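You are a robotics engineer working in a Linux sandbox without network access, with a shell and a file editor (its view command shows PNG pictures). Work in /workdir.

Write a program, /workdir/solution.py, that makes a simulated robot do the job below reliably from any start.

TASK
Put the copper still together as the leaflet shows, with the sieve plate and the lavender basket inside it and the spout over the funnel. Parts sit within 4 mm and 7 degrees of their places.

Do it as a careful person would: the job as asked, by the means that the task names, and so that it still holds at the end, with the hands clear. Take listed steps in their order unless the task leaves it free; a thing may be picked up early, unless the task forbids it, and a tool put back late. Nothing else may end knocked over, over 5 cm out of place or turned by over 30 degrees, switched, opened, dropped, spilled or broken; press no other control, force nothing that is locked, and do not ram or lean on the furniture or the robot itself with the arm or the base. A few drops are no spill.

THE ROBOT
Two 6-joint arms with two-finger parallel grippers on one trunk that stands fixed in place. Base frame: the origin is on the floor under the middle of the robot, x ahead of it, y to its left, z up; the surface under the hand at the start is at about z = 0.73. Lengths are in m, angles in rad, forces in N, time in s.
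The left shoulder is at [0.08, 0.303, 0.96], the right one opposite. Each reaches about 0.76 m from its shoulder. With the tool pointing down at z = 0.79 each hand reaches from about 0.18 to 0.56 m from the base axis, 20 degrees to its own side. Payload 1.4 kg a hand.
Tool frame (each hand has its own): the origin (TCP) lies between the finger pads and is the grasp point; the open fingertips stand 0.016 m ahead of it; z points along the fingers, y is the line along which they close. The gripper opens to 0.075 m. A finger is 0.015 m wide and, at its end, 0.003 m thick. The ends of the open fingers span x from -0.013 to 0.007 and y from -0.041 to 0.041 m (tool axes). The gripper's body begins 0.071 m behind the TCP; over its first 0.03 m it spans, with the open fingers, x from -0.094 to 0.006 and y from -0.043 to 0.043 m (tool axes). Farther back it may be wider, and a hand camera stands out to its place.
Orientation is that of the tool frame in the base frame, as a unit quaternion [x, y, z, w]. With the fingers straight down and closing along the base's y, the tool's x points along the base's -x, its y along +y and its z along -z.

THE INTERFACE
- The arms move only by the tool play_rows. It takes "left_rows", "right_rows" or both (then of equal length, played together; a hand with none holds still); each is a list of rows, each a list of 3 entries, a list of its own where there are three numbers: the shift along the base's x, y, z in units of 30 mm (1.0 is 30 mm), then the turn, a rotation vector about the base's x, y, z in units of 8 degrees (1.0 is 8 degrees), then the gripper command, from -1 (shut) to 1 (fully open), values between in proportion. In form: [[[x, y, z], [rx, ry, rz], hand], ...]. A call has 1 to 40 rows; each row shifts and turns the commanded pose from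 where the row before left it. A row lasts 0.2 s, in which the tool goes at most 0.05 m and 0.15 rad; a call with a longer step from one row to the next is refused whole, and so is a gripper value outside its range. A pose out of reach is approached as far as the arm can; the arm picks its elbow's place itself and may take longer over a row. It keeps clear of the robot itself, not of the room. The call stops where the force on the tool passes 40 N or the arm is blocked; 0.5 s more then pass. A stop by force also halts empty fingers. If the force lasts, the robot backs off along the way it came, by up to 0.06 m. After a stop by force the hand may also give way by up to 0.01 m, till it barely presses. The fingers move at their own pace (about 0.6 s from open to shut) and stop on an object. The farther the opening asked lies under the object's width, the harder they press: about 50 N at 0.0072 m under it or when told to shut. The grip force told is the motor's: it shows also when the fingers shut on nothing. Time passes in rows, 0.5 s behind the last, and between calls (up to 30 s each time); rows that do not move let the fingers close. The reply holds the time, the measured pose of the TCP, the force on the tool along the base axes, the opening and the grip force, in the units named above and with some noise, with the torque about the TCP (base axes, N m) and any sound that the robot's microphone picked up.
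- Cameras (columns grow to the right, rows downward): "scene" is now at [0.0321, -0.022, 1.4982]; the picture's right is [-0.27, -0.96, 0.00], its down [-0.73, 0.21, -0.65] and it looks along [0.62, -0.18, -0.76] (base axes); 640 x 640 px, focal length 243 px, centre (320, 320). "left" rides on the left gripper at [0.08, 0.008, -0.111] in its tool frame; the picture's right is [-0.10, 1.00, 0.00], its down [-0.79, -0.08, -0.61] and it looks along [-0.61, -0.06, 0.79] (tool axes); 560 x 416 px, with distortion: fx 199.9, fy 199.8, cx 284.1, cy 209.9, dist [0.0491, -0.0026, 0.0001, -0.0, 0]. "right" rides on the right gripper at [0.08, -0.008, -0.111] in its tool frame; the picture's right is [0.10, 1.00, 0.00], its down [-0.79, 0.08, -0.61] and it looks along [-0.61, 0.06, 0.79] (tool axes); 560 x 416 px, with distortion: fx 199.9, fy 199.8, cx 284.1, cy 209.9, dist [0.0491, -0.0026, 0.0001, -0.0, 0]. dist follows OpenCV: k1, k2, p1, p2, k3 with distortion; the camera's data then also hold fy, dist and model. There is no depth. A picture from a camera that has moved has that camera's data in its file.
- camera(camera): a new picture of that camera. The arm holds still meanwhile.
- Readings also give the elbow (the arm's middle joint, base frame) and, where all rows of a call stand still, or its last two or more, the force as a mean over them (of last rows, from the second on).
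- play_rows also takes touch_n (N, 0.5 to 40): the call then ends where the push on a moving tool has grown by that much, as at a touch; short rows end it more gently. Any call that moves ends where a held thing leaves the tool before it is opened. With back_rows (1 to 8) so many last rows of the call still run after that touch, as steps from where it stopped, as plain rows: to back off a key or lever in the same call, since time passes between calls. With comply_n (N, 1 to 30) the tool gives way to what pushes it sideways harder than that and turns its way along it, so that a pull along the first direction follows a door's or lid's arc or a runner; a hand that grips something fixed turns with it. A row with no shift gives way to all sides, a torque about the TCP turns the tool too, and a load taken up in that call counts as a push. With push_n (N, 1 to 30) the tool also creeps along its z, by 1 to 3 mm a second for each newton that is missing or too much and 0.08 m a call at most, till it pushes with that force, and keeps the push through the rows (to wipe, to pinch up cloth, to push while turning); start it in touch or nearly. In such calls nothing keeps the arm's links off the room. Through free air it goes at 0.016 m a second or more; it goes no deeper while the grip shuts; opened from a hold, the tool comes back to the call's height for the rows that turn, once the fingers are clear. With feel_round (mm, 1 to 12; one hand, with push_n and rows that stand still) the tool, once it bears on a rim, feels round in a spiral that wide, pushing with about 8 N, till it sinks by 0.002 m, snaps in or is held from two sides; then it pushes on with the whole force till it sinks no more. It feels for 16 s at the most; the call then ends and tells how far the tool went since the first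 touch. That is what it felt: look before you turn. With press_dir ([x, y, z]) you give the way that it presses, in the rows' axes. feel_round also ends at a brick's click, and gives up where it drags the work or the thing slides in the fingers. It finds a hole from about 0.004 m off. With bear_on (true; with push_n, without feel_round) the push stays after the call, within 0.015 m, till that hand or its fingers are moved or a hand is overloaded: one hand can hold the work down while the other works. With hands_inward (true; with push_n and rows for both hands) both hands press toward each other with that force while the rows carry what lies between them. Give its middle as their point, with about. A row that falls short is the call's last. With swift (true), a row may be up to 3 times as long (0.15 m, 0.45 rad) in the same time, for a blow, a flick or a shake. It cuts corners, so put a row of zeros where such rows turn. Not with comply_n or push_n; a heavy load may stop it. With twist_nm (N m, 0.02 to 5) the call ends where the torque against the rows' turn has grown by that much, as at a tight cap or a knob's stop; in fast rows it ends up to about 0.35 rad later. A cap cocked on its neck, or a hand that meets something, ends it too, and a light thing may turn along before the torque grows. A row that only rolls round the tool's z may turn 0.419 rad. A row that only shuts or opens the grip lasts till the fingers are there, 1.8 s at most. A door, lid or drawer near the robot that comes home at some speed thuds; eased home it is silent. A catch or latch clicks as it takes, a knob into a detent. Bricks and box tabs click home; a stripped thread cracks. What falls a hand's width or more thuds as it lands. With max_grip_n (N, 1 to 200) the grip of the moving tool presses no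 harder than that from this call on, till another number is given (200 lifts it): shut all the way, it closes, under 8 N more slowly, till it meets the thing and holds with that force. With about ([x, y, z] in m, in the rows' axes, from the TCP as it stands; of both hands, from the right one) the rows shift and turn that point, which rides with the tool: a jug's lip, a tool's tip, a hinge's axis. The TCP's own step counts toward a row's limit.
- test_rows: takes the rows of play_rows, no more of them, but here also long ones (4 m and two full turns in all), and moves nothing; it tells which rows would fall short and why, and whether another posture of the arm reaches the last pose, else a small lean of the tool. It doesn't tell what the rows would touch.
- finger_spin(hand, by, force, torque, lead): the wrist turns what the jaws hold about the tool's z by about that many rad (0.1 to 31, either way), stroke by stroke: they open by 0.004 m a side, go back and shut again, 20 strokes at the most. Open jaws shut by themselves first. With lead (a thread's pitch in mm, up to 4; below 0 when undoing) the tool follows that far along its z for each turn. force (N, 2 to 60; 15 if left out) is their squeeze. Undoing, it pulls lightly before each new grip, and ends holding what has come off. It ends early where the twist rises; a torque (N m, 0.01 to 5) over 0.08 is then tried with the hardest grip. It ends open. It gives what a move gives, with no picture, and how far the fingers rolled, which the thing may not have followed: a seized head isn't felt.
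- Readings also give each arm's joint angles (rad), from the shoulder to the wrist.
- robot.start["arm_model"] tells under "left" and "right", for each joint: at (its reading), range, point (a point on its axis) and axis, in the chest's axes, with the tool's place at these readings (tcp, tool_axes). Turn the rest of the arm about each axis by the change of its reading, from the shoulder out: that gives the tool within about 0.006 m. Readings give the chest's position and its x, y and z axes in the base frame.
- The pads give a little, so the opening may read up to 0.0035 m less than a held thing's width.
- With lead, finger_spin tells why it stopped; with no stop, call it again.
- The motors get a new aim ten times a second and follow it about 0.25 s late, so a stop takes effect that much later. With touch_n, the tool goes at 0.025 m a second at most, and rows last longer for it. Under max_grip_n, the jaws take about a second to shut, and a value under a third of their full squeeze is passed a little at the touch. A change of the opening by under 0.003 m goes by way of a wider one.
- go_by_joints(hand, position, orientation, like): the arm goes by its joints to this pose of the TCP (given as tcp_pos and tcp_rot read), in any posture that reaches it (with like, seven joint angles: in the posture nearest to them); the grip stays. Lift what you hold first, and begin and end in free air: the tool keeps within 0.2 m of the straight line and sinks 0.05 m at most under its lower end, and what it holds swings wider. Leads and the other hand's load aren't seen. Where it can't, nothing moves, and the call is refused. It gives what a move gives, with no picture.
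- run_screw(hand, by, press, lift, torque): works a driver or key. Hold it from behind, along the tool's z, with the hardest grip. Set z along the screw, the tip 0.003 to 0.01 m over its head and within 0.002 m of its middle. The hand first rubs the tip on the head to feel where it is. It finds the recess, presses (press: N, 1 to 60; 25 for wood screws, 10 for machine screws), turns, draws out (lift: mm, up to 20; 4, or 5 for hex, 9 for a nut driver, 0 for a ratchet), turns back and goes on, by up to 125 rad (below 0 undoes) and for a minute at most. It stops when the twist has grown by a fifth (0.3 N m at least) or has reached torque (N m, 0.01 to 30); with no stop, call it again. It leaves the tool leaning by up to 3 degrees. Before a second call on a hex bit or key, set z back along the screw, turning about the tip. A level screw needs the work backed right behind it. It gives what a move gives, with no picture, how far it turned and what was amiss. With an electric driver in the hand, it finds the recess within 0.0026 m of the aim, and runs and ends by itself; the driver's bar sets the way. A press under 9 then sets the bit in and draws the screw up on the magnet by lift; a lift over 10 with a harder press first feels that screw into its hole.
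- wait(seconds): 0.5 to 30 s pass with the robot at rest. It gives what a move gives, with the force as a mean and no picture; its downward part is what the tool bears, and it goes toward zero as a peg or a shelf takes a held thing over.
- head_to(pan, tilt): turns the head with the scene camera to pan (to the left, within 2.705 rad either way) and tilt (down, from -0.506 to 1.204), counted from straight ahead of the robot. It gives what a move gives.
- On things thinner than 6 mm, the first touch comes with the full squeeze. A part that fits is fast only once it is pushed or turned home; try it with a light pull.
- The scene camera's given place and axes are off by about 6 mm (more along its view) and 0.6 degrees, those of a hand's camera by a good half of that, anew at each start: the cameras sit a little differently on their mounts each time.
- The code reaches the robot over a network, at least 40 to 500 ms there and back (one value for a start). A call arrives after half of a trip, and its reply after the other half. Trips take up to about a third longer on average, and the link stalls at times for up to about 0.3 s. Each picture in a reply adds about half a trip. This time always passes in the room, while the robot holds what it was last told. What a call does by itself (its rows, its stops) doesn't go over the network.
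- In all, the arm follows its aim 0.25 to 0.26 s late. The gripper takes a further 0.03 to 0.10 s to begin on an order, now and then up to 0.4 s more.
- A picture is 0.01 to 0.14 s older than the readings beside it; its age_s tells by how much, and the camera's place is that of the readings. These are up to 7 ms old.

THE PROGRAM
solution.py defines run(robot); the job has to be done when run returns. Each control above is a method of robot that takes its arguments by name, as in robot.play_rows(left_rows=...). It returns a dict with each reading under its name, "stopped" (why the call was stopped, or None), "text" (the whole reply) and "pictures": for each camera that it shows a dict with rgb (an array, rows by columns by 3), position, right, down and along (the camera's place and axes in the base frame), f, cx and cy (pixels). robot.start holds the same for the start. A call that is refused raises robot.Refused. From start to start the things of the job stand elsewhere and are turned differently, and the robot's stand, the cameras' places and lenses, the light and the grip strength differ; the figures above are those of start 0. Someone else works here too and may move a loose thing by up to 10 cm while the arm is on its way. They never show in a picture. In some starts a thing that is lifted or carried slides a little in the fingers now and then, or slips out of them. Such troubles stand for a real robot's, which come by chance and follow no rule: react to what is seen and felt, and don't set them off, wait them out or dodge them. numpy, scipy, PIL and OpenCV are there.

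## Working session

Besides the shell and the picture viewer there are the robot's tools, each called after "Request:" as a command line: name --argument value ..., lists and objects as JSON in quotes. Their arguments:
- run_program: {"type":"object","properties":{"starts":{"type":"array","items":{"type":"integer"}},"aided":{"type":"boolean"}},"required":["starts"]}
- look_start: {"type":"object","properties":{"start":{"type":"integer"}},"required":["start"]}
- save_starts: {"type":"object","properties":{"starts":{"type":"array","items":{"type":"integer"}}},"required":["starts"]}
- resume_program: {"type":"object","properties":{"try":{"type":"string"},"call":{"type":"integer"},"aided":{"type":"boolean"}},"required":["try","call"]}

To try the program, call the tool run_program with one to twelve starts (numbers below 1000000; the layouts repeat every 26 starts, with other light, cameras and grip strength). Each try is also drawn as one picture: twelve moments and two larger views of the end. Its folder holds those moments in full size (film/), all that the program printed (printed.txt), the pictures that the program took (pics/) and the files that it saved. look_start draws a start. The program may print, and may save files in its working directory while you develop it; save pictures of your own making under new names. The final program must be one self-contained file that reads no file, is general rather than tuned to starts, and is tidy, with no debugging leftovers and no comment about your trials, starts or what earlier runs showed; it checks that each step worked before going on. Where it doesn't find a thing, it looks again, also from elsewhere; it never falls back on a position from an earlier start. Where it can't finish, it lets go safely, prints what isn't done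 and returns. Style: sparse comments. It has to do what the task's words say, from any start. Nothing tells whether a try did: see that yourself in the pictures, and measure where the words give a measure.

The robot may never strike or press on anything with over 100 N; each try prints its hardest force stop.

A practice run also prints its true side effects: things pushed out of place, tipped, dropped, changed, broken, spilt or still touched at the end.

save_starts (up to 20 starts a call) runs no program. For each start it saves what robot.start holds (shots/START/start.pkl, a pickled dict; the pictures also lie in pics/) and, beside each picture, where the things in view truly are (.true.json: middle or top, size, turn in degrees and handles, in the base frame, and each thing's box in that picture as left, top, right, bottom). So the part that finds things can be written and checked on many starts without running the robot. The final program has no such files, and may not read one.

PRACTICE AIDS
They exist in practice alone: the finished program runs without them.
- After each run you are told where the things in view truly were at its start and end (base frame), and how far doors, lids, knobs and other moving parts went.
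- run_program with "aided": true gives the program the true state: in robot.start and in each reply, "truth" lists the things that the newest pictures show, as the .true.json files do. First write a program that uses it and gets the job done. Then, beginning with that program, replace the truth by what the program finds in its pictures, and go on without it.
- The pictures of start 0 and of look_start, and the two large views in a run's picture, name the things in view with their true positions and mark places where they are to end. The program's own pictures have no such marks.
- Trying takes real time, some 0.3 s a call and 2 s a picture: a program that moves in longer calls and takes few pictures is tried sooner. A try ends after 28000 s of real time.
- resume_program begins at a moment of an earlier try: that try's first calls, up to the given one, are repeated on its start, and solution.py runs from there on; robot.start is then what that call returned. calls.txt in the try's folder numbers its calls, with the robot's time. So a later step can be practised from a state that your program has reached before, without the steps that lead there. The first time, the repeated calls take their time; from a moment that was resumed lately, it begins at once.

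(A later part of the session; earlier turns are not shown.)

View /workdir/pics/a.png

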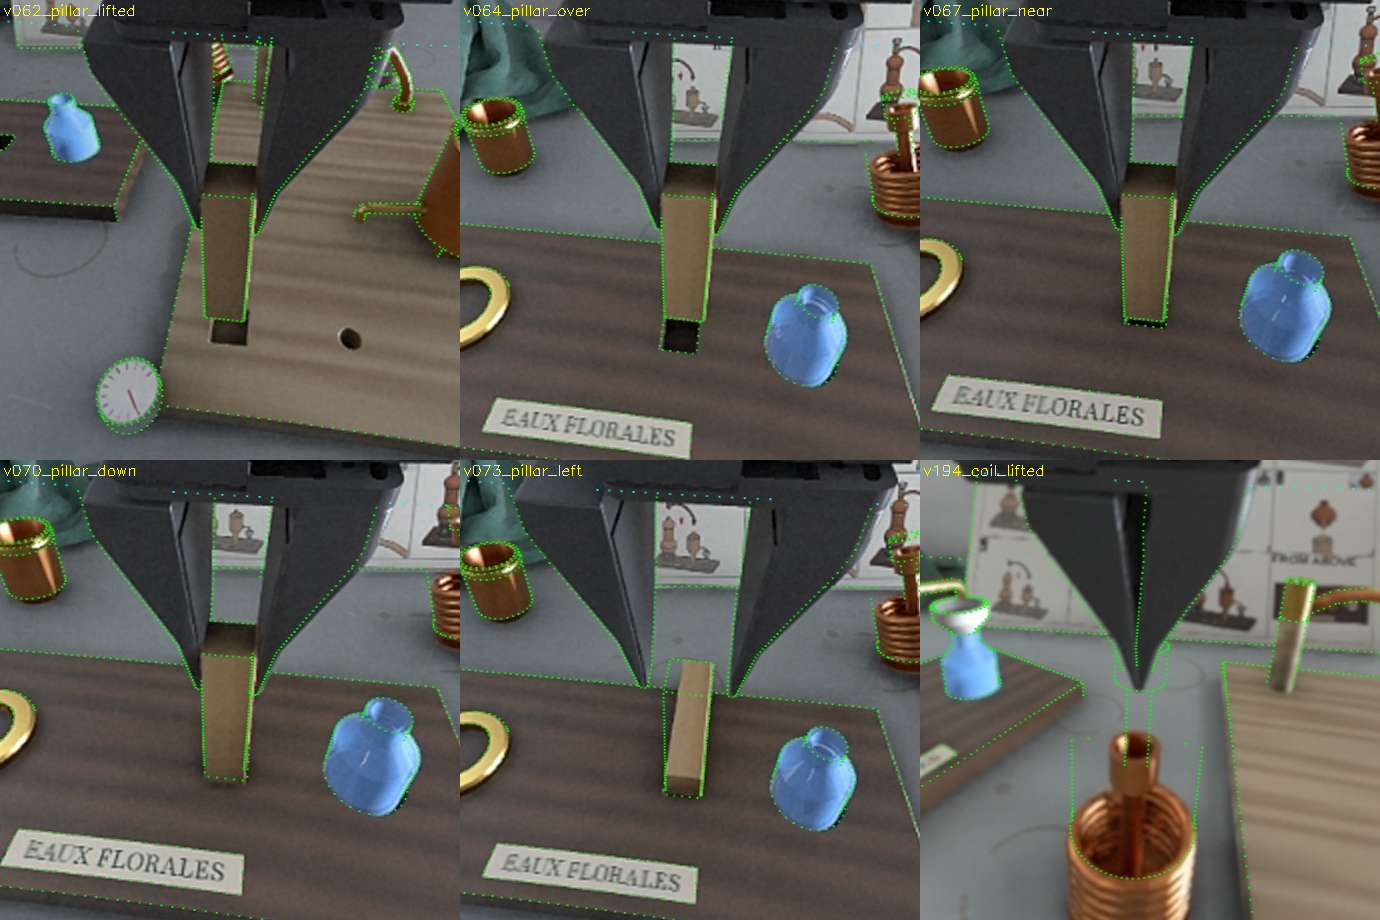

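```bash
cd /workdir; ls; wc -l src/*.py; cat src/a_geom.py src/b_arm.py
```

```text
dev
lay.py
pics
runs
shots
solution.py
src
start0
  335 src/a_geom.py
   78 src/b_arm.py
  105 src/c_shapes.py
  172 src/d_view.py
  227 src/e_belief.py
   63 src/f_rig.py
  147 src/g_find.py
  227 src/h_world.py
  283 src/i_plan.py
  216 src/j_task.py
 1853 total
"""Assembles the copper still: model-based vision, self-calibration, regrasp planning and guarded insertion."""
import functools
import itertools

import cv2
import numpy as np
from scipy.sparse.csgraph import dijkstra
from scipy.spatial import ConvexHull

cv2.setNumThreads(1)
MM, DEG = 1e-3, np.pi / 180
X, Y, Z = np.eye(3)
TABLE = 0.73
norm = np.linalg.norm


# ---------------------------------------------------------------- geometry

def rot(vector):
    return cv2.Rodrigues(np.asarray(vector, float))[0]


def rotvec(R):
    axis = np.array([R[2, 1] - R[1, 2], R[0, 2] - R[2, 0], R[1, 0] - R[0, 1]]) / 2
    sine, cosine = norm(axis), (R[0, 0] + R[1, 1] + R[2, 2] - 1) / 2
    if sine < 1e-6:
        return axis if cosine > 0 else cv2.Rodrigues(np.ascontiguousarray(R[:3, :3]))[0].ravel()
    return axis * np.arctan2(sine, cosine) / sine


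def turns(axis, angles):
    """Rotation matrices about the x, y or z axis (0, 1, 2) for an array of angles."""
    c, s = np.cos(angles), np.sin(angles)
    i, j = (axis + 1) % 3, (axis + 2) % 3
    R = np.zeros(np.shape(angles) + (3, 3))
    R[..., axis, axis], R[..., i, i], R[..., j, j], R[..., i, j], R[..., j, i] = 1, c, c, -s, s
    return R


def frame(p=(0, 0, 0), R=np.eye(3)):
    T = np.zeros(np.broadcast_shapes(np.shape(p)[:-1], np.shape(R)[:-2]) + (4, 4))
    T[..., :3, :3], T[..., :3, 3], T[..., 3, 3] = R, p, 1
    return T


def flat(x, y, z, yaw=0.0):
    return frame((x, y, z), turns(2, yaw))


def inv(T):
    R = np.swapaxes(T[..., :3, :3], -1, -2)
    return frame(-(R @ T[..., :3, 3:])[..., 0], R)


def apply(T, points):
    return points @ np.swapaxes(T[..., :3, :3], -1, -2) + (T[..., None, :3, 3] if T.ndim > 2 else T[:3, 3])


def shifted(T, by):
    return frame(T[..., :3, 3] + by, T[..., :3, :3])


def nudged(T, twist):
    return frame(T[:3, 3] + twist[:3], rot(twist[3:]) @ T[:3, :3])


def difference(A, B):
    return np.r_[A[:3, 3] - B[:3, 3], rotvec(A[:3, :3] @ B[:3, :3].T)]


def unit(v):
    return v / (norm(v, axis=-1, keepdims=True) + 1e-12)


def cross(a, b):
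    return a[..., [1, 2, 0]] * b[..., [2, 0, 1]] - a[..., [2, 0, 1]] * b[..., [1, 2, 0]]


def dot(a, b):
    return np.einsum('...i,...i->...', a, b)


def skew(v):
    return np.array([[0, -v[2], v[1]], [v[2], 0, -v[0]], [-v[1], v[0], 0]])


def lever(p):
    """Turns a twist about the point p into a twist about the origin."""
    A = np.eye(6)
    A[:3, 3:] = skew(p)
    return A


def aligning(a, b):
    """The smallest rotation that takes the direction a to b."""
    axis = cross(a, b)
    if norm(axis) < 1e-9:
        return np.eye(3) if a @ b > 0 else rot(np.pi * unit(cross(a, a[[1, 2, 0]] + 0.1 * X)))
    return rot(unit(axis) * np.arctan2(norm(axis), a @ b))


def tilt_of(T):
    return np.arccos(np.clip(T[..., 2, 2], -1, 1))


def yaw_of(T):
    return np.arctan2(T[..., 1, 0] - T[..., 0, 1], T[..., 0, 0] + T[..., 1, 1])


def wrap(angle, period=2 * np.pi):
    return (angle + period / 2) % period - period / 2


def spread(lengths, step):
    """Evenly spaced samples on several curves: the curve of each sample and its fraction along it."""
    counts = np.ceil(np.asarray(lengths) / step).astype(int)
    which = np.repeat(np.arange(len(counts)), counts)
    return which, (np.arange(len(which)) - (np.cumsum(counts) - counts)[which] + 0.5) / counts[which]


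def segment_distance(points, a, b):
    """Distances from points (..., n, 3) to segments (..., m, 3), as (..., n, m)."""
    d, p = (b - a)[..., None, :, :], points[..., None, :] - a[..., None, :, :]
    t = np.clip(dot(p, d) / (dot(d, d) + 1e-12), 0, 1)
    return norm(p - t[..., None] * d, axis=-1)


ANY, COPPER, BRASS, BLUE, PURPLE, BLACK, WHITE, STEEL, PINE, WALNUT, GREY, GREEN = range(12)


def edge_rows(point, tangent, side, lift, near, far, tag):
    """Edge samples: place, direction, the side facing away from colour `near`, a way off the surface, colours."""
    rows = np.empty((len(point), 15))
    rows[:, :3], rows[:, 3:6], rows[:, 6:9], rows[:, 9:12] = point, tangent, side, lift
    rows[:, 12], rows[:, 13], rows[:, 14] = near, far, tag
    return rows


class Lathe:
    """A solid of revolution. Profile in mm, from the bottom outwards and up; a third entry changes the colour."""

    def __init__(self, profile, at=(0, 0, 0), vague=()):
        self.at, self.vague = np.array(at) * MM, list(vague)
        self.rz = np.array([p[:2] for p in profile], float) * MM
        self.colour = np.array(list(itertools.accumulate(profile[:-1], lambda c, p: p[2] if p[2:] else c, initial=0))[1:])
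        self.length = norm(np.diff(self.rz, axis=0), axis=1)
        self.along = np.diff(self.rz, axis=0) / self.length[:, None]
        self.normal = self.along[:, ::-1] * (1, -1)
        self.offset = dot(self.normal, self.rz[:-1])

    @staticmethod
    def swept(rz, phi):
        return np.stack([rz[:, 0] * np.cos(phi), rz[:, 0] * np.sin(phi), rz[:, 1]], 1)

    def edges(self, eye, step):
        eye = eye - self.at
        rho, phi0 = np.hypot(*eye[:2]) + 1e-9, np.arctan2(eye[1], eye[0])
        cosine = (self.offset - self.normal[:, 1] * eye[2]) / (self.normal[:, 0] * rho + 1e-12)
        k, t = spread(self.length * (abs(cosine) < 1) * (self.length > 0.4 * step), step)
        phi = phi0 + np.r_[np.arccos(cosine[k]), -np.arccos(cosine[k])]
        k, t = np.tile(k, 2), np.tile(t, 2)
        out = self.swept(self.normal[k], phi)
        flanks = edge_rows(self.swept(self.rz[k] + self.along[k] * (t * self.length[k])[:, None], phi) + self.at,
                           self.swept(self.along[k], phi), out, out, self.colour[k], ANY, k + t)
        radii = self.rz[1:-1, 0].copy()
        radii[[v - 1 for v in self.vague]] = 0
        k, t = spread(2 * np.pi * radii, step)
        phi = phi0 + 2 * np.pi * t
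        point = self.swept(self.rz[k + 1], phi)
        n0, n1 = self.swept(self.normal[k], phi), self.swept(self.normal[k + 1], phi)
        front0, front1 = dot(n0, eye - point) > 0, dot(n1, eye - point) > 0
        c0, c1 = self.colour[k], self.colour[k + 1]
        both = front0 & front1
        keep = (both & ((dot(n0, n1) < 0.6) | (c0 != c1))) | (
            (front0 != front1) & (dot(self.normal[k], self.along[k + 1]) < 0))
        side = np.where(both[:, None], self.swept(self.along[k] + self.along[k + 1], phi), n0 + n1)
        rims = edge_rows(point + self.at, np.stack([-np.sin(phi), np.cos(phi), 0 * phi], 1), side, unit(n0 + n1),
                         np.where(front0, c0, c1), np.where(both, c1, ANY), k + 1)
        return np.vstack([flanks, rims[keep]])

    def hides(self, eye, points):
        o, d = eye - self.at, points - eye
        nr, nz = self.normal.T
        c, dz = self.offset - nz * o[2], nz * d[:, 2:]
        dd, od, oo = dot(d[:, :2], d[:, :2])[:, None], (d[:, :2] @ o[:2])[:, None], o[:2] @ o[:2]
        a, b = nr ** 2 * dd - dz ** 2 + 1e-18, nr ** 2 * od + dz * c
        disc = c * c * dd + 2 * c * dz * od + dz * dz * oo - nr ** 2 * (oo * dd - od * od)
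        root = abs(nr) * np.sqrt(np.maximum(disc, 0))
        t = np.array([-b - root, -b + root]) / a
        r = np.sqrt(np.maximum(oo + t * (2 * od + t * dd), 0)) - self.rz[:-1, 0]
        z = o[2] + t * d[:, 2:] - self.rz[:-1, 1]
        s = r * self.along[:, 0] + z * self.along[:, 1]
        return ((t > 0) & (t < 1) & (s >= 0) & (s <= self.length) & (abs(r * nr + z * nz) < 1e-6)).any((0, 2))

    def cloud(self, step):
        k, t = spread(self.length, step)
        rz = np.vstack([self.rz[k] + self.along[k] * (t * self.length[k])[:, None], self.rz[1:-1]])
        k, t = spread(2 * np.pi * rz[:, 0], step)
        return self.swept(rz[k], 2 * np.pi * t) + self.at


class Hull:
    """A convex solid from its corners in mm."""

    def __init__(self, corners, colour, crease=0.6):
        self.corners, self.colour, self.crease = np.array(corners, float) * MM, colour, crease
        hull = ConvexHull(self.corners)
        self.triangles, planes = hull.simplices, hull.equations
        self.planes = planes[np.unique(planes.round(6), axis=0, return_index=True)[1]]
        pairs = [(f, g) for f, near in enumerate(hull.neighbors) for g in near
                 if f < g and planes[f, :3] @ planes[g, :3] < 0.99999]
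        self.ends = np.array([np.intersect1d(*hull.simplices[[f, g]]) for f, g in pairs])
        self.faces = planes[np.array(pairs), :3]

    def edges(self, eye, step):
        a, b = self.corners[self.ends.T]
        front = dot(self.faces, (eye - a)[:, None]) > 0
        both = front.all(1)
        keep = np.where(both, dot(self.faces[:, 0], self.faces[:, 1]) < self.crease, front.any(1))
        k, t = spread(norm(b - a, axis=1) * keep, step)
        out = unit(self.faces.sum(1))[k]
        side = np.where(both[k, None], (self.faces[:, 1] - self.faces[:, 0])[k], out)
        return edge_rows(a[k] + (b - a)[k] * t[:, None], unit(b - a)[k], side, out, self.colour,
                         np.where(both[k], self.colour, ANY), k + t)

    def hides(self, eye, points):
        rate = (points - eye) @ self.planes[:, :3].T
        t = -(self.planes[:, :3] @ eye + self.planes[:, 3]) / (rate + 1e-15)
        return np.where(rate < 0, t, 0).max(1, initial=0) < np.where(rate >= 0, t, 1).min(1, initial=1)

    def distance(self, points):
        return (points @ self.planes[:, :3].T + self.planes[:, 3]).max(-1)

    def cloud(self, step):
        points = []
        for a, b, c in self.corners[self.triangles]:
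            a, b, c = max([(a, b, c), (b, c, a), (c, a, b)], key=lambda t: -norm(t[1] - t[2]))
            for s in np.linspace(0, 1, int(max(norm(b - a), norm(c - a)) / step) + 2):
                points.append(np.linspace(a + s * (b - a), a + s * (c - a), int(s * norm(b - c) / step) + 2))
        return np.vstack(points)


def box(x, y, z, colour):
    return Hull(list(itertools.product(x, y, z)), colour)


class Tube:
    """A round tube along a path in mm."""

    def __init__(self, path, radius, colour):
        self.path, self.radius, self.colour = np.array(path, float) * MM, radius * MM, colour

    def samples(self, step):
        d = np.diff(self.path, axis=0)
        k, t = spread(norm(d, axis=1), step)
        return self.path[k] + d[k] * t[:, None], unit(d)[k], k + t

    def edges(self, eye, step):
        centre, tangent, tag = self.samples(step)
        out = unit(cross(tangent, eye - centre))
        return np.vstack([edge_rows(centre + s * self.radius * out, tangent, s * out, s * out, self.colour, ANY, tag)
                          for s in (1, -1)])

    def hides(self, eye, points):
        centres = self.samples(0.7 * self.radius)[0]
        return segment_distance(centres, np.broadcast_to(eye, points.shape), points).min(0) < self.radius

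    def cloud(self, step):
        centre, tangent, _ = self.samples(step)
        u = unit(cross(tangent, Y + 0.01 * X))
        v = cross(tangent, u)
        return np.vstack([centre + self.radius * (np.cos(a) * u + np.sin(a) * v) for a in np.arange(8) * np.pi / 4])


class Mark:
    """A closed outline on a level face, anticlockwise in mm: the rim of a hole or a label."""

    def __init__(self, outline, z, inside, outside):
        self.path = np.array([(*p, z) for p in list(outline) + [outline[0]]], float) * MM
        self.colour, self.outside = inside, outside

    def edges(self, eye, step):
        d = np.diff(self.path, axis=0)
        run = np.r_[0, np.cumsum(norm(d, axis=1))]
        place = np.interp(spread(run[-1:], step)[1] * run[-1], run, np.arange(len(run)))
        k = place.astype(int)
        return edge_rows(self.path[k] + d[k] * (place - k)[:, None], unit(d)[k], cross(unit(d)[k], Z), Z,
                         self.colour, self.outside, place)

    def hides(self, eye, points):
        return np.zeros(len(points), bool)

    def cloud(self, step):
        return self.path


def circle(x, y, r):
    return [(x + r * np.cos(a), y + r * np.sin(a)) for a in np.arange(48) * np.pi / 24]


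def rectangle(x, y, a, b):
    return [(x - a, y - b), (x + a, y - b), (x + a, y + b), (x - a, y + b)]


def thinned(points, step):
    return points[np.unique(np.floor(points / step).astype(int), axis=0, return_index=True)[1]]


class Shape:
    def __init__(self, *pieces, step=3 * MM):
        self.pieces, clouds = pieces, [p.cloud(step) for p in pieces]
        self.cloud = thinned(np.vstack(clouds), 0.8 * step)
        self.centre = (self.cloud.min(0) + self.cloud.max(0)) / 2
        self.radius = norm(self.cloud - self.centre, axis=1).max() + step / 2
        hulls = [ConvexHull(np.vstack([c, c - 0.1 * MM * Z]) if isinstance(p, Mark) else c) for p, c in zip(pieces, clouds)]
        self.hulls, self.planes = [h.points[h.vertices] for h in hulls], [h.equations for h in hulls]
        self.colours = {int(c) for p in pieces for c in np.ravel(p.colour)}

    def distance(self, points):
        """Roughly how far points lie outside the convex pieces."""
        return np.min([(points @ planes[:, :3].T + planes[:, 3]).max(-1) for planes in self.planes], 0)

    def hides(self, eye, points):
        hidden = np.zeros(len(points), bool)
        near = np.flatnonzero(segment_distance(self.centre[None], np.broadcast_to(eye, points.shape), points)[0]
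                              < self.radius)
        if len(near):
            hidden[near] = np.any([p.hides(eye, points[near]) for p in self.pieces], 0)
        return hidden

    def edges(self, eye, step):
        parts = [p.edges(eye, step) for p in self.pieces]
        rows = np.vstack(parts)
        rows[:, 14] += 100 * np.repeat(np.arange(len(parts)), [len(p) for p in parts])
        return rows[~self.hides(eye, rows[:, :3] + 0.25 * MM * rows[:, 9:12])]


# ---------------------------------------------------------------- the arms

HANDS = {'left': 1, 'right': -1}
DOWN = np.diag([-1.0, 1.0, -1.0])
UPPER_ARM, FOREARM, WRIST, TOOL = 0.264, np.array([0.245, 0, 0.06]), 0.074, np.array([0.044, 0, 0.1663])
LOWEST = np.array([-2.5, -1.53, 0.035, -1.535, -1.535, -2.059])
HIGHEST = np.array([2.5, 2.05, 3.05, 1.535, 1.535, 2.059])
OPEN = 0.075


def other(hand):
    return 'left' if hand == 'right' else 'right'


def root(hand):
    return np.array([0.06, 0.3 * HANDS[hand], 0.96])


def chain(hand, q):
    """For joint angles (..., 6): a point on each joint's axis, the axes and the tool's pose."""
    swing = turns(2, q[..., 0])
    shoulder = root(hand) + 0.02 * swing[..., 0]
    elbow = shoulder + UPPER_ARM * (swing @ turns(1, q[..., 1]))[..., 2]
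    pitch = elbow + swing @ turns(1, q[..., 1] + q[..., 2] - np.pi / 2) @ FOREARM
    link = swing @ turns(1, q[..., 1:4].sum(-1) - np.pi)
    wrist = pitch - WRIST * link[..., 2]
    flange = link @ turns(0, q[..., 4])
    R = flange @ turns(2, q[..., 5]) @ DOWN
    points = np.stack([root(hand) + 0 * wrist, shoulder, elbow, pitch, wrist, wrist], -2)
    axes = np.stack([swing[..., 2], swing[..., 1], swing[..., 1], swing[..., 1], link[..., 0], flange[..., 2]], -2)
    return points, axes, frame(wrist + R @ TOOL, R)


def forward(hand, q):
    return chain(hand, q)[2]


def inverse(hand, T):
    """Joint angles for tool poses (..., 4, 4) and how far they are from the nearest limit (below 0: out of reach)."""
    wrist = T[..., :3, 3] - T[..., :3, :3] @ TOOL - root(hand)
    swing = np.arctan2(wrist[..., 1], wrist[..., 0])
    M = turns(2, -swing) @ T[..., :3, :3] @ DOWN
    pitch = np.arctan2(M[..., 0, 2], M[..., 2, 2])
    r = np.hypot(wrist[..., 0], wrist[..., 1]) - 0.02 + WRIST * np.sin(pitch)
    z = wrist[..., 2] + WRIST * np.cos(pitch)
    fore = norm(FOREARM)
    cosine = (r * r + z * z - UPPER_ARM ** 2 - fore ** 2) / (2 * UPPER_ARM * fore)
    bend = np.arccos(np.clip(cosine, -1, 1))
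    shoulder = np.arctan2(r, z) - np.arctan2(fore * np.sin(bend), UPPER_ARM + fore * np.cos(bend))
    elbow = bend + np.arctan2(FOREARM[2], FOREARM[0])
    q = np.stack([swing, shoulder, elbow, pitch + np.pi - shoulder - elbow,
                  -np.arcsin(np.clip(M[..., 1, 2], -1, 1)), np.arctan2(M[..., 1, 0], M[..., 1, 1])], -1)
    return q, np.minimum(np.minimum(q - LOWEST, HIGHEST - q).min(-1), (bend - 0.25) / 2)


def sag(hand, q):
    """Gravity's torque on joints 2 to 6, one column each."""
    points, axes, T = chain(hand, q)
    torque = dot(cross(points[4] + T[:3, :3] @ (0.01, 0, 0.06) - points, -Z), axes)
    for j, mass in enumerate((0.6, 0.5, 0.3)):
        torque[:j + 2] += mass * dot(cross(points[j + 1:j + 3].mean(0) - points, -Z), axes)[:j + 2]
    return np.diag(torque)[:, 1:]


def pointing(azimuth, lean):
    """The tool leaning away from straight down towards an azimuth, its fingers closing level."""
    return turns(2, azimuth) @ turns(1, -np.asarray(lean)) @ DOWN


def camera_mount(side):
    axes = np.array([[-0.0973 * side, 0.9953, 0], [-0.7877, -0.0769 * side, -0.6113], [-0.6084, -0.0597 * side, 0.7914]])
    u, _, v = np.linalg.svd(axes.T)
    return frame((0.080, 0.008 * side, -0.1113), u @ v)


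MOUNT = {hand: camera_mount(side) for hand, side in HANDS.items()}
```

```bash
cd /workdir; cat src/c_shapes.py src/d_view.py
```

```text
# ---------------------------------------------------------------- the kit (mm)

class Part:
    """A shape, where it belongs on its parent, how many ways round it fits (0: any) and where fingers can pinch it."""

    def __init__(self, parent, seat, ways, grips, *pieces):
        self.parent, self.seat, self.ways, self.shape = parent, frame(np.array(seat) * MM), ways, Shape(*pieces)
        self.grips = [(np.array(a if np.ndim(a) else (0, 0, a)) * MM, np.array(b if np.ndim(b) else (0, 0, b)) * MM, w * MM)
                      for a, b, w in grips]


# A grip is a stretch of an axis and the width round it. The parts are listed in the leaflet's order.
PARTS = {
    'flask': Part('base', (97, 0, 11), 0, [(2, 27.5, 34), (38, 48, 17)],
                  Lathe([(0, 0, BLUE), (15.8, 0), (17, 1.3), (17, 27.7), (8.5, 38), (8.5, 48), (0, 48)])),
    'pillar': Part('base', (35, 0, 6), 4, [(35, 78, 18)], box((-9, 9), (-9, 9), (0, 78), PINE)),
    'burner': Part('base', (-85, 0, 16), 0, [(1, 17.5, 30)],
                   Lathe([(0, 0, BRASS), (14, 0), (15, 1), (15, 17.5), (12, 20.7), (7, 22), (7, 26), (2.8, 26, WHITE),
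                          (2.8, 31), (0, 31)])),
    'funnel': Part('flask', (0, 0, 37), 0, [(21.6, 30, 34)],
                   Lathe([(2.5, 0, WHITE), (4.3, 0), (4.3, 9.4), (17, 21.6), (17, 30), (15.2, 30), (15.2, 23),
                          (2.5, 10.9), (2.5, 0.01)])),
    'stove': Part('base', (-85, 0, 16), 0, [(26, 48, 58)],
                  Lathe([(26.5, 0, BLACK), (29, 0), (29, 48), (26.5, 48), (26.5, 0.01)])),
    'bucket': Part('pillar', (0, 0, 70), 1, [(32, 69, 56.6)],
                   Lathe([(0, 10, COPPER), (28.3, 10), (28.3, 68.7), (27.5, 70), (26.2, 70), (25.8, 68), (25.8, 12.5),
                          (0, 12.5)], vague=[6]),
                   box((-19, 19), (-19, 19), (0, 10), BRASS),
                   Tube([(28, 0, 20), (59.5, 0, 19), (62, 0, 16.5), (62, 0, 9)], 3, BRASS)),
    'boiler': Part('stove', (0, 0, 44.5), 0, [(56, 70, 42)],
                   Lathe([(0, 0, COPPER), (23.7, 0), (24.6, 1.9), (29.5, 5.6), (34.3, 13.1), (36.3, 24.1),
                          (36.6, 26.7, BRASS), (37.3, 28), (36.6, 29.3, COPPER), (34.8, 41.4), (27.4, 50.8), (21, 56),
                          (21, 70), (18.6, 70), (18.6, 56), (0, 56)], vague=[13, 14])),
    'coil': Part('bucket', (0, 0, 12.5), 0, [(65, 78, 18), (20, 42, 48)],
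                 Lathe([(0, 0, COPPER), (23.6, 0), (24.9, 1.2), (24.9, 3), (24, 4), (24, 42), (18, 42), (18, 3), (4.3, 3),
                        (4.3, 65), (9, 65), (9, 78), (6.6, 78), (5.2, 75), (5.2, 68), (0, 68)], vague=[4, 5, 6, 7, 8])),
    'sieve': Part('boiler', (0, 0, 56), 0, [(16.4, 26, 12)],
                  Lathe([(0, 0, STEEL), (17, 0), (17, 2), (2.4, 2, BRASS), (2.4, 16.4), (6, 16.4), (6, 25.5), (5, 26.5),
                         (0, 26.5)])),
    'column': Part('boiler', (0, 0, 62), 0, [(22, 52, 42)],
                   Lathe([(13, 0, COPPER), (16.8, 0), (16.8, 8), (21, 8), (21, 43.5, BRASS), (21.6, 45), (21.6, 47.3),
                          (21, 48.7, COPPER), (21, 52), (18.6, 52), (18.6, 25), (13, 25), (13, 0.01)], vague=[10, 11])),
    'basket': Part('column', (0, 0, 25), 0, [(28, 37.5, 12), (1, 16, 34.4)],
                   Lathe([(0, 0, ANY), (16, 0), (17.2, 1.1), (17.2, 16), (15.8, 15.8, PURPLE), (2.4, 15.2, ANY),
                          (2.4, 28, BRASS), (6, 28), (6, 37), (5, 38), (0, 38)], vague=[5])),
    'helmet': Part('column', (0, 0, 44), 0, [(46, 56, 18)],
                   Lathe([(0, 0, COPPER), (16.8, 0), (16.8, 8), (21, 8), (25.1, 12), (27.8, 19.7), (26.6, 28.1),
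                          (20.3, 36.1), (11.8, 41.6), (9, 45.7), (9, 56), (6.6, 56), (5.2, 53), (5.2, 46), (0, 46)])),
    'swan': Part('coil', (-60, 0, 69), 1, [((-60, 0, 76), (-60, 0, 91), 18), ((-20, 0, 85), (0, 0, 82.3), 8.8)],
                 Lathe([(0, 56, COPPER), (4, 56), (4, 65, BRASS), (9, 65), (9, 91), (4.2, 91), (3.3, 89), (3.3, 80),
                        (0, 80)], at=(-60, 0, 0)),
                 Lathe([(0, 0, COPPER), (4, 0), (4, 9.3, BRASS), (8, 9.3), (8, 16), (0, 16)], at=(60, 0, 0)),
                 Tube([(-52.2, 0, 72.4), (-35.9, 0, 81.8), (-18.5, 0, 84.9), (3.3, 0, 81.6), (22.7, 0, 71.8),
                       (41.1, 0, 55), (53.5, 0, 38.5), (59.3, 0, 25.7), (60, 0, 15)], 4.4, COPPER)),
    'thermometer': Part('swan', (-60, 0, 80), 0, [(21, 31, 26)],
                        Lathe([(0, 0, STEEL), (2.9, 0), (2.9, 21), (13, 21), (13, 31), (12.2, 31, WHITE), (0, 31)])),
}
SHAPES = {name: part.shape for name, part in PARTS.items()} | {
    'base': Shape(box((-145, 145), (-60, 60), (0, 16), WALNUT),
                  Lathe([(16.3, 16, BRASS), (25.3, 16), (25.3, 20), (23.7, 22), (16.3, 22), (16.3, 16.01)], at=(-85, 0, 0)),
                  Mark(circle(97, 0, 18), 16, WALNUT, WALNUT), Mark(rectangle(35, 0, 9.6, 9.6), 16, WALNUT, WALNUT),
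                  Mark(rectangle(0, -47, 45, 6.5), 16, WHITE, WALNUT)),
    'boiler board': Shape(box((-100, 100), (-145, 145), (0, 12), PINE)),
    'cooler board': Shape(box((-100, 100), (-145, 145), (0, 16), PINE),
                          Lathe([(0, 16, PINE), (9, 16), (9, 72), (0, 72)], at=(-60, 112, 0))),
    'leaflet': Shape(Hull([(x, y, z) for x in (-210, 210) for y, z in ((-96, 0), (-92, 0), (44, 264), (40, 265))], ANY),
                     step=4 * MM),
    'table': Shape(Hull([(x, y, z) for x, y in rectangle(0, 0, 350, 530) for z in (0, -0.1)], GREY), step=0.05),
}


# ---------------------------------------------------------------- the gripper (mm, tool axes)

def finger(side):
    sections = [(15, -2.6, 6.6, -0.3, 2.6), (-12, -26, 6.9, -0.2, 6.9), (-30.2, -42.3, 7.8, 1.2, 13.3),
                (-48, -65.7, 8, 2.7, 20.5), (-55, -88.5, 8.1, 2.6, 22.6), (-67, -89, 8.5, 3.5, 22)]
    hulls = [Hull([(x, side * y, s[0]) for s in pair for x in s[1:3] for y in s[3:]], BLACK, crease=-2)
             for pair in zip(sections, sections[1:])]
    for hull in hulls:
        z = hull.corners[hull.ends, 2]
        real = (z[:, 0] != z[:, 1]) | (z[:, 0] > 0)
        hull.ends, hull.faces = hull.ends[real], hull.faces[real]
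    return Shape(*hulls)


FINGERS = {side: finger(side) for side in (1, -1)}
PALM = Shape(box((-94, 8), (-60, 60), (-84, -67), BLACK), box((-94, 8), (-46, 46), (-101, -84), BLACK),
             box((-60, -20), (-40, 40), (-70, -60), BLACK),
             Lathe([(0, -200, BLACK), (32, -200), (32, -101), (0, -101)], at=(-44, 0, 0)), step=6 * MM)
CAMERAS = {hand: Shape(Hull(apply(mount, box((-14, 14), (-14, 14), (-27, -1), BLACK).corners) / MM, BLACK),
                       Tube([(-15, 0, -118), apply(mount, -0.015 * Z) / MM], 8, BLACK), step=6 * MM)
           for hand, mount in MOUNT.items()}
LIMB_RADIUS = 0.047
PLATFORM = Shape(box((-170, 168), (-445, 445), (810, 842), BLACK), step=0.05)


def limbs(hand, q):
    """Centres of the spheres that cover an arm from its upper arm to its wrist."""
    points, axes, _ = chain(hand, q)
    shoulder, elbow, pitch, wrist = (points[..., k, :] for k in (1, 2, 3, 4))
    return np.stack([shoulder + t * (elbow - shoulder) for t in (0.6, 0.8)]
                    + [elbow + t * (pitch - elbow) for t in np.linspace(0, 1, 6)]
                    + [wrist, wrist + 0.04 * axes[..., 4, :]], -2)


# ---------------------------------------------------------------- pictures

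GLARE = 0.4  # pixels by which the bright side of an edge spreads over the dark one

# Mean, spread and correlations of each material's log colour (R/G, G/B, G) relative to the table's.
MATERIALS = {
    COPPER: (0.54, 0.57, -0.73, 0.14, 0.18, 0.40, 0.85, -0.72, -0.59),
    BRASS: (0.21, 0.56, -0.34, 0.08, 0.22, 0.44, 0.83, -0.68, -0.49),
    BLUE: (-0.28, -0.33, -0.13, 0.08, 0.08, 0.22, 0.76, -0.34, 0),
    PURPLE: (0.19, -0.44, -0.67, 0.05, 0.08, 0.25, 0, 0, 0),
    BLACK: (0.01, -0.04, -1.3, 0.055, 0.07, 0.40, 0.69, 0, 0),
    WHITE: (0.02, 0, 0.24, 0.035, 0.04, 0.30, 0.6, 0, -0.3),
    STEEL: (0, -0.03, -0.08, 0.04, 0.05, 0.32, 0.75, 0, -0.2),
    PINE: (0.16, 0.19, -0.10, 0.046, 0.07, 0.22, 0.88, -0.47, -0.44),
    WALNUT: (0.13, 0.05, -0.45, 0.06, 0.06, 0.25, 0.86, -0.75, -0.65),
    GREY: (0, 0, 0, 0.038, 0.045, 0.16, 0.85, 0, 0),
    GREEN: (-0.38, 0.1, -0.5, 0.1, 0.06, 0.3, -0.3, 0.3, 0),
}
TINT_LOW, TINT_STEP, TINT_BINS = np.array([-1, -1, -3]), np.array([0.025, 0.025, 0.125]), np.array([88, 100, 36])


def tints(rgb):
    r, g, b = np.moveaxis(np.log(rgb + np.float32(6)), -1, 0)
    return np.stack([r - g, g - b, g], -1)


def likeness_table():
    """For each material and tint: how well the material explains it, next to the one that does so best."""
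    grid = (np.indices(TINT_BINS).reshape(3, -1).T + 0.5) * TINT_STEP + TINT_LOW
    density = np.full((len(MATERIALS) + 1, len(grid)), 0.02)
    for colour, (*m, ab, al, bl) in MATERIALS.items():
        cov = np.array([[1, ab, al], [ab, 1, bl], [al, bl, 1]]) * np.outer(m[3:], m[3:])
        far = dot((grid - m[:3]) @ np.linalg.inv(cov), grid - m[:3])
        density[colour] = 0.07 * (1 + far / 5) ** -4 / np.sqrt(np.linalg.det(cov))
    density[ANY] = density.max(0)
    return (density / (density + 0.1 * density[ANY]) * 1.1).astype(np.float32)


LIKENESS = likeness_table()


class View:
    """One picture with its lens, and the camera pose that is believed for it."""

    def __init__(self, name, picture):
        self.name, self.rgb = name, np.ascontiguousarray(picture['rgb'][..., :3], np.uint8)
        u, _, v = np.linalg.svd(np.array([picture['right'], picture['down'], picture['along']], float).T)
        self.told = self.pose = frame(picture['position'], u @ v)
        self.f = np.array([picture['f'], picture.get('fy', picture['f'])], float)
        self.c = np.array([picture['cx'], picture['cy']], float)
        self.k = np.array(picture.get('dist', (0, 0)), float)[:2]
        self.size = np.array(self.rgb.shape[1::-1])
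        self.q, self.width, self.blockers, self.white = {}, {}, [], None

    def balance(self):
        """Takes the table's colour from the spots where it should be bare."""
        spots = np.mgrid[0.27:0.8:0.02, -0.5:0.3:0.02, TABLE:1].reshape(3, -1).T
        spots = spots[self.project(spots)[1]]
        spots = spots[~self.hidden(spots + MM * Z)]
        x, y = self.project(spots)[0].astype(int).T
        seen = tints(self.rgb[y, x] if len(spots) > 20 else self.rgb[::9, ::9].reshape(-1, 3))
        self.white = np.array([-0.04, -0.03, 4.9])
        for width in (2.5, 2, 1.5, 1, 1):
            weight = np.exp(-0.5 * norm((seen - self.white) / (0.04, 0.04, 0.25) / width, axis=1) ** 2) + 1e-12
            self.white = weight @ seen / weight.sum()

    def tint_bins(self, rgb):
        if self.white is None:
            self.balance()
        bins = ((tints(rgb) - self.white - TINT_LOW) / TINT_STEP).astype(int)
        return np.ravel_multi_index(np.moveaxis(bins, -1, 0), TINT_BINS, 'clip')

    def project(self, points):
        """Pixels of world points, and whether they lie in the picture."""
        p = (points - self.pose[:3, 3]) @ self.pose[:3, :3]
        x = p[..., :2] / np.maximum(p[..., 2:], 1e-3)
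        r2 = np.minimum(dot(x, x), 4)[..., None]
        pixels = x * (1 + r2 * (self.k[0] + r2 * self.k[1])) * self.f + self.c
        return pixels, (p[..., 2] > 0.02) & (pixels > 3).all(-1) & (pixels < self.size - 4).all(-1)

    def slope(self, points):
        """How the pixels of world points move with them, (n, 2, 3)."""
        p = (points - self.pose[:3, 3]) @ self.pose[:3, :3]
        x = p[:, :2] / p[:, 2:]
        r2 = dot(x, x)[:, None, None]
        lens = (1 + r2 * (self.k[0] + r2 * self.k[1])) * np.eye(2) \
            + 2 * (self.k[0] + 2 * r2 * self.k[1]) * x[:, :, None] * x[:, None]
        pinhole = np.concatenate([np.broadcast_to(np.eye(2), lens.shape), -x[:, :, None]], 2) / p[:, 2:, None]
        return self.f[:, None] * lens @ pinhole @ self.pose[:3, :3].T

    def may_show(self, shape, T):
        towards = apply(T, shape.centre) - self.pose[:3, 3]
        distance = norm(towards)
        if distance < 1.2 * shape.radius:
            return True
        off_axis = np.arccos(towards @ self.pose[:3, 2] / distance)
        return off_axis < 1.05 + np.arcsin(shape.radius / distance) and shape.radius * self.f[0] > 4 * distance

    def hidden(self, points, skip=None):
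        hidden = np.zeros(len(points), bool)
        for name, shape, T in self.blockers:
            if name != skip and len(points):
                back = inv(T)
                hidden |= shape.hides(apply(back, self.pose[:3, 3]), apply(back, points))
        return hidden


class Outline:
    """The edges of a shape as a view should show them, and the picture's edges found near them."""

    def __init__(self, view, shape, T, name=None, spacing=2.5, alone=False):
        eye = view.pose[:3, 3]
        self.view, self.range = view, norm(apply(T, shape.centre) - eye)
        step = max(spacing * self.range / view.f[0], shape.radius / 40)
        rows = shape.edges(apply(inv(T), eye), step)
        points = apply(T, rows[:, :3])
        keep = view.project(points)[1]
        if not alone:
            keep[keep] = ~view.hidden(points[keep] + 0.4 * MM * rows[keep, 9:12] @ T[:3, :3].T, name)
        rows, points = rows[keep], points[keep]
        slope = view.slope(points)
        tangent = (slope @ (rows[:, 3:6] @ T[:3, :3].T)[..., None])[..., 0]
        side = (slope @ (rows[:, 6:9] @ T[:3, :3].T)[..., None])[..., 0]
        normal = unit(tangent[:, ::-1] * (1, -1))
        self.normal = normal * np.where(dot(normal, side) < 0, -1, 1)[:, None]
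        self.rows, self.points, self.pixels = rows, points, view.project(points)[0]
        self.weight = np.minimum(norm(tangent, axis=1) * step / spacing, 1)
        pull = np.einsum('ni,nij->nj', self.normal, slope)
        self.jacobian = np.hstack([pull, cross(points, pull)])

    def __len__(self):
        return len(self.points)

    def search(self, reach, count=4):
        """Keeps the strongest edges across each sample within `reach` pixels, with their plausibility."""
        offsets = np.arange(-reach - 0.5, reach + 0.6, 0.5)
        at = (self.pixels[:, None] + self.normal[:, None] * offsets[:, None]).astype(np.float32)
        gx, gy = (cv2.remap(g, at, None, cv2.INTER_CUBIC) for g in gradients(self.view))
        nx, ny = self.normal.T[:, :, None, None].astype(np.float32)
        across, along = norm(gx * nx + gy * ny, axis=2), norm(gy * nx - gx * ny, axis=2)
        before, middle, after = across[:, :-2], across[:, 1:-1], across[:, 2:]
        strength = np.maximum(middle - 1.5 * along[:, 1:-1], 0) * (middle > before) * (middle >= after)
        best = np.argsort(-strength / (1 + abs(offsets[1:-1]) / reach), axis=1)[:, :count]
        before, middle, after, strength = (np.take_along_axis(a, best, 1) for a in (before, middle, after, strength))
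        self.found = offsets[1:-1][best] + 0.25 * np.clip((after - before) / (2 * middle - before - after + 1e-6), -2, 2)
        at = self.pixels[:, None] + self.normal[:, None] * self.found[..., None]
        near, far = (cv2.remap(self.view.rgb, (at + s * self.normal[:, None]).astype(np.float32), None,
                               cv2.INTER_LINEAR).astype(int) for s in (-1.5, 1.5))
        self.found += GLARE * (far - near).sum(2) / ((far + near).sum(2) + 3)
        self.trust = strength / (strength + 6)
        for rgb, colour in ((near, self.rows[:, 12:13]), (far, self.rows[:, 13:14])):
            self.trust *= 0.12 + 0.88 * LIKENESS[colour.astype(int), self.view.tint_bins(rgb)]
        return self

    def match(self, moved, blur):
        """For samples moved by so many pixels: how sure each has an edge, and how far on that edge lies."""
        miss = self.found - moved[:, None]
        share = self.trust * np.exp(-0.5 * (miss / np.reshape(blur, (-1, 1))) ** 2)
        total = share.sum(1)
        return self.weight * total / (total + 0.15), (share * miss).sum(1) / (total + 1e-9)

    def support(self, moved=0.0, blur=0.8):
        return self.match(moved + np.zeros(len(self)), blur)[0].sum() / (self.weight.sum() + 1e-9)


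@functools.lru_cache(8)
def gradients(view):
    image = view.rgb.astype(np.float32)
    image = cv2.GaussianBlur(image + 0.7 * (image - image.mean(2, keepdims=True)), (0, 0), 0.5)
    return cv2.Scharr(image, -1, 1, 0) / 32, cv2.Scharr(image, -1, 0, 1) / 32
```

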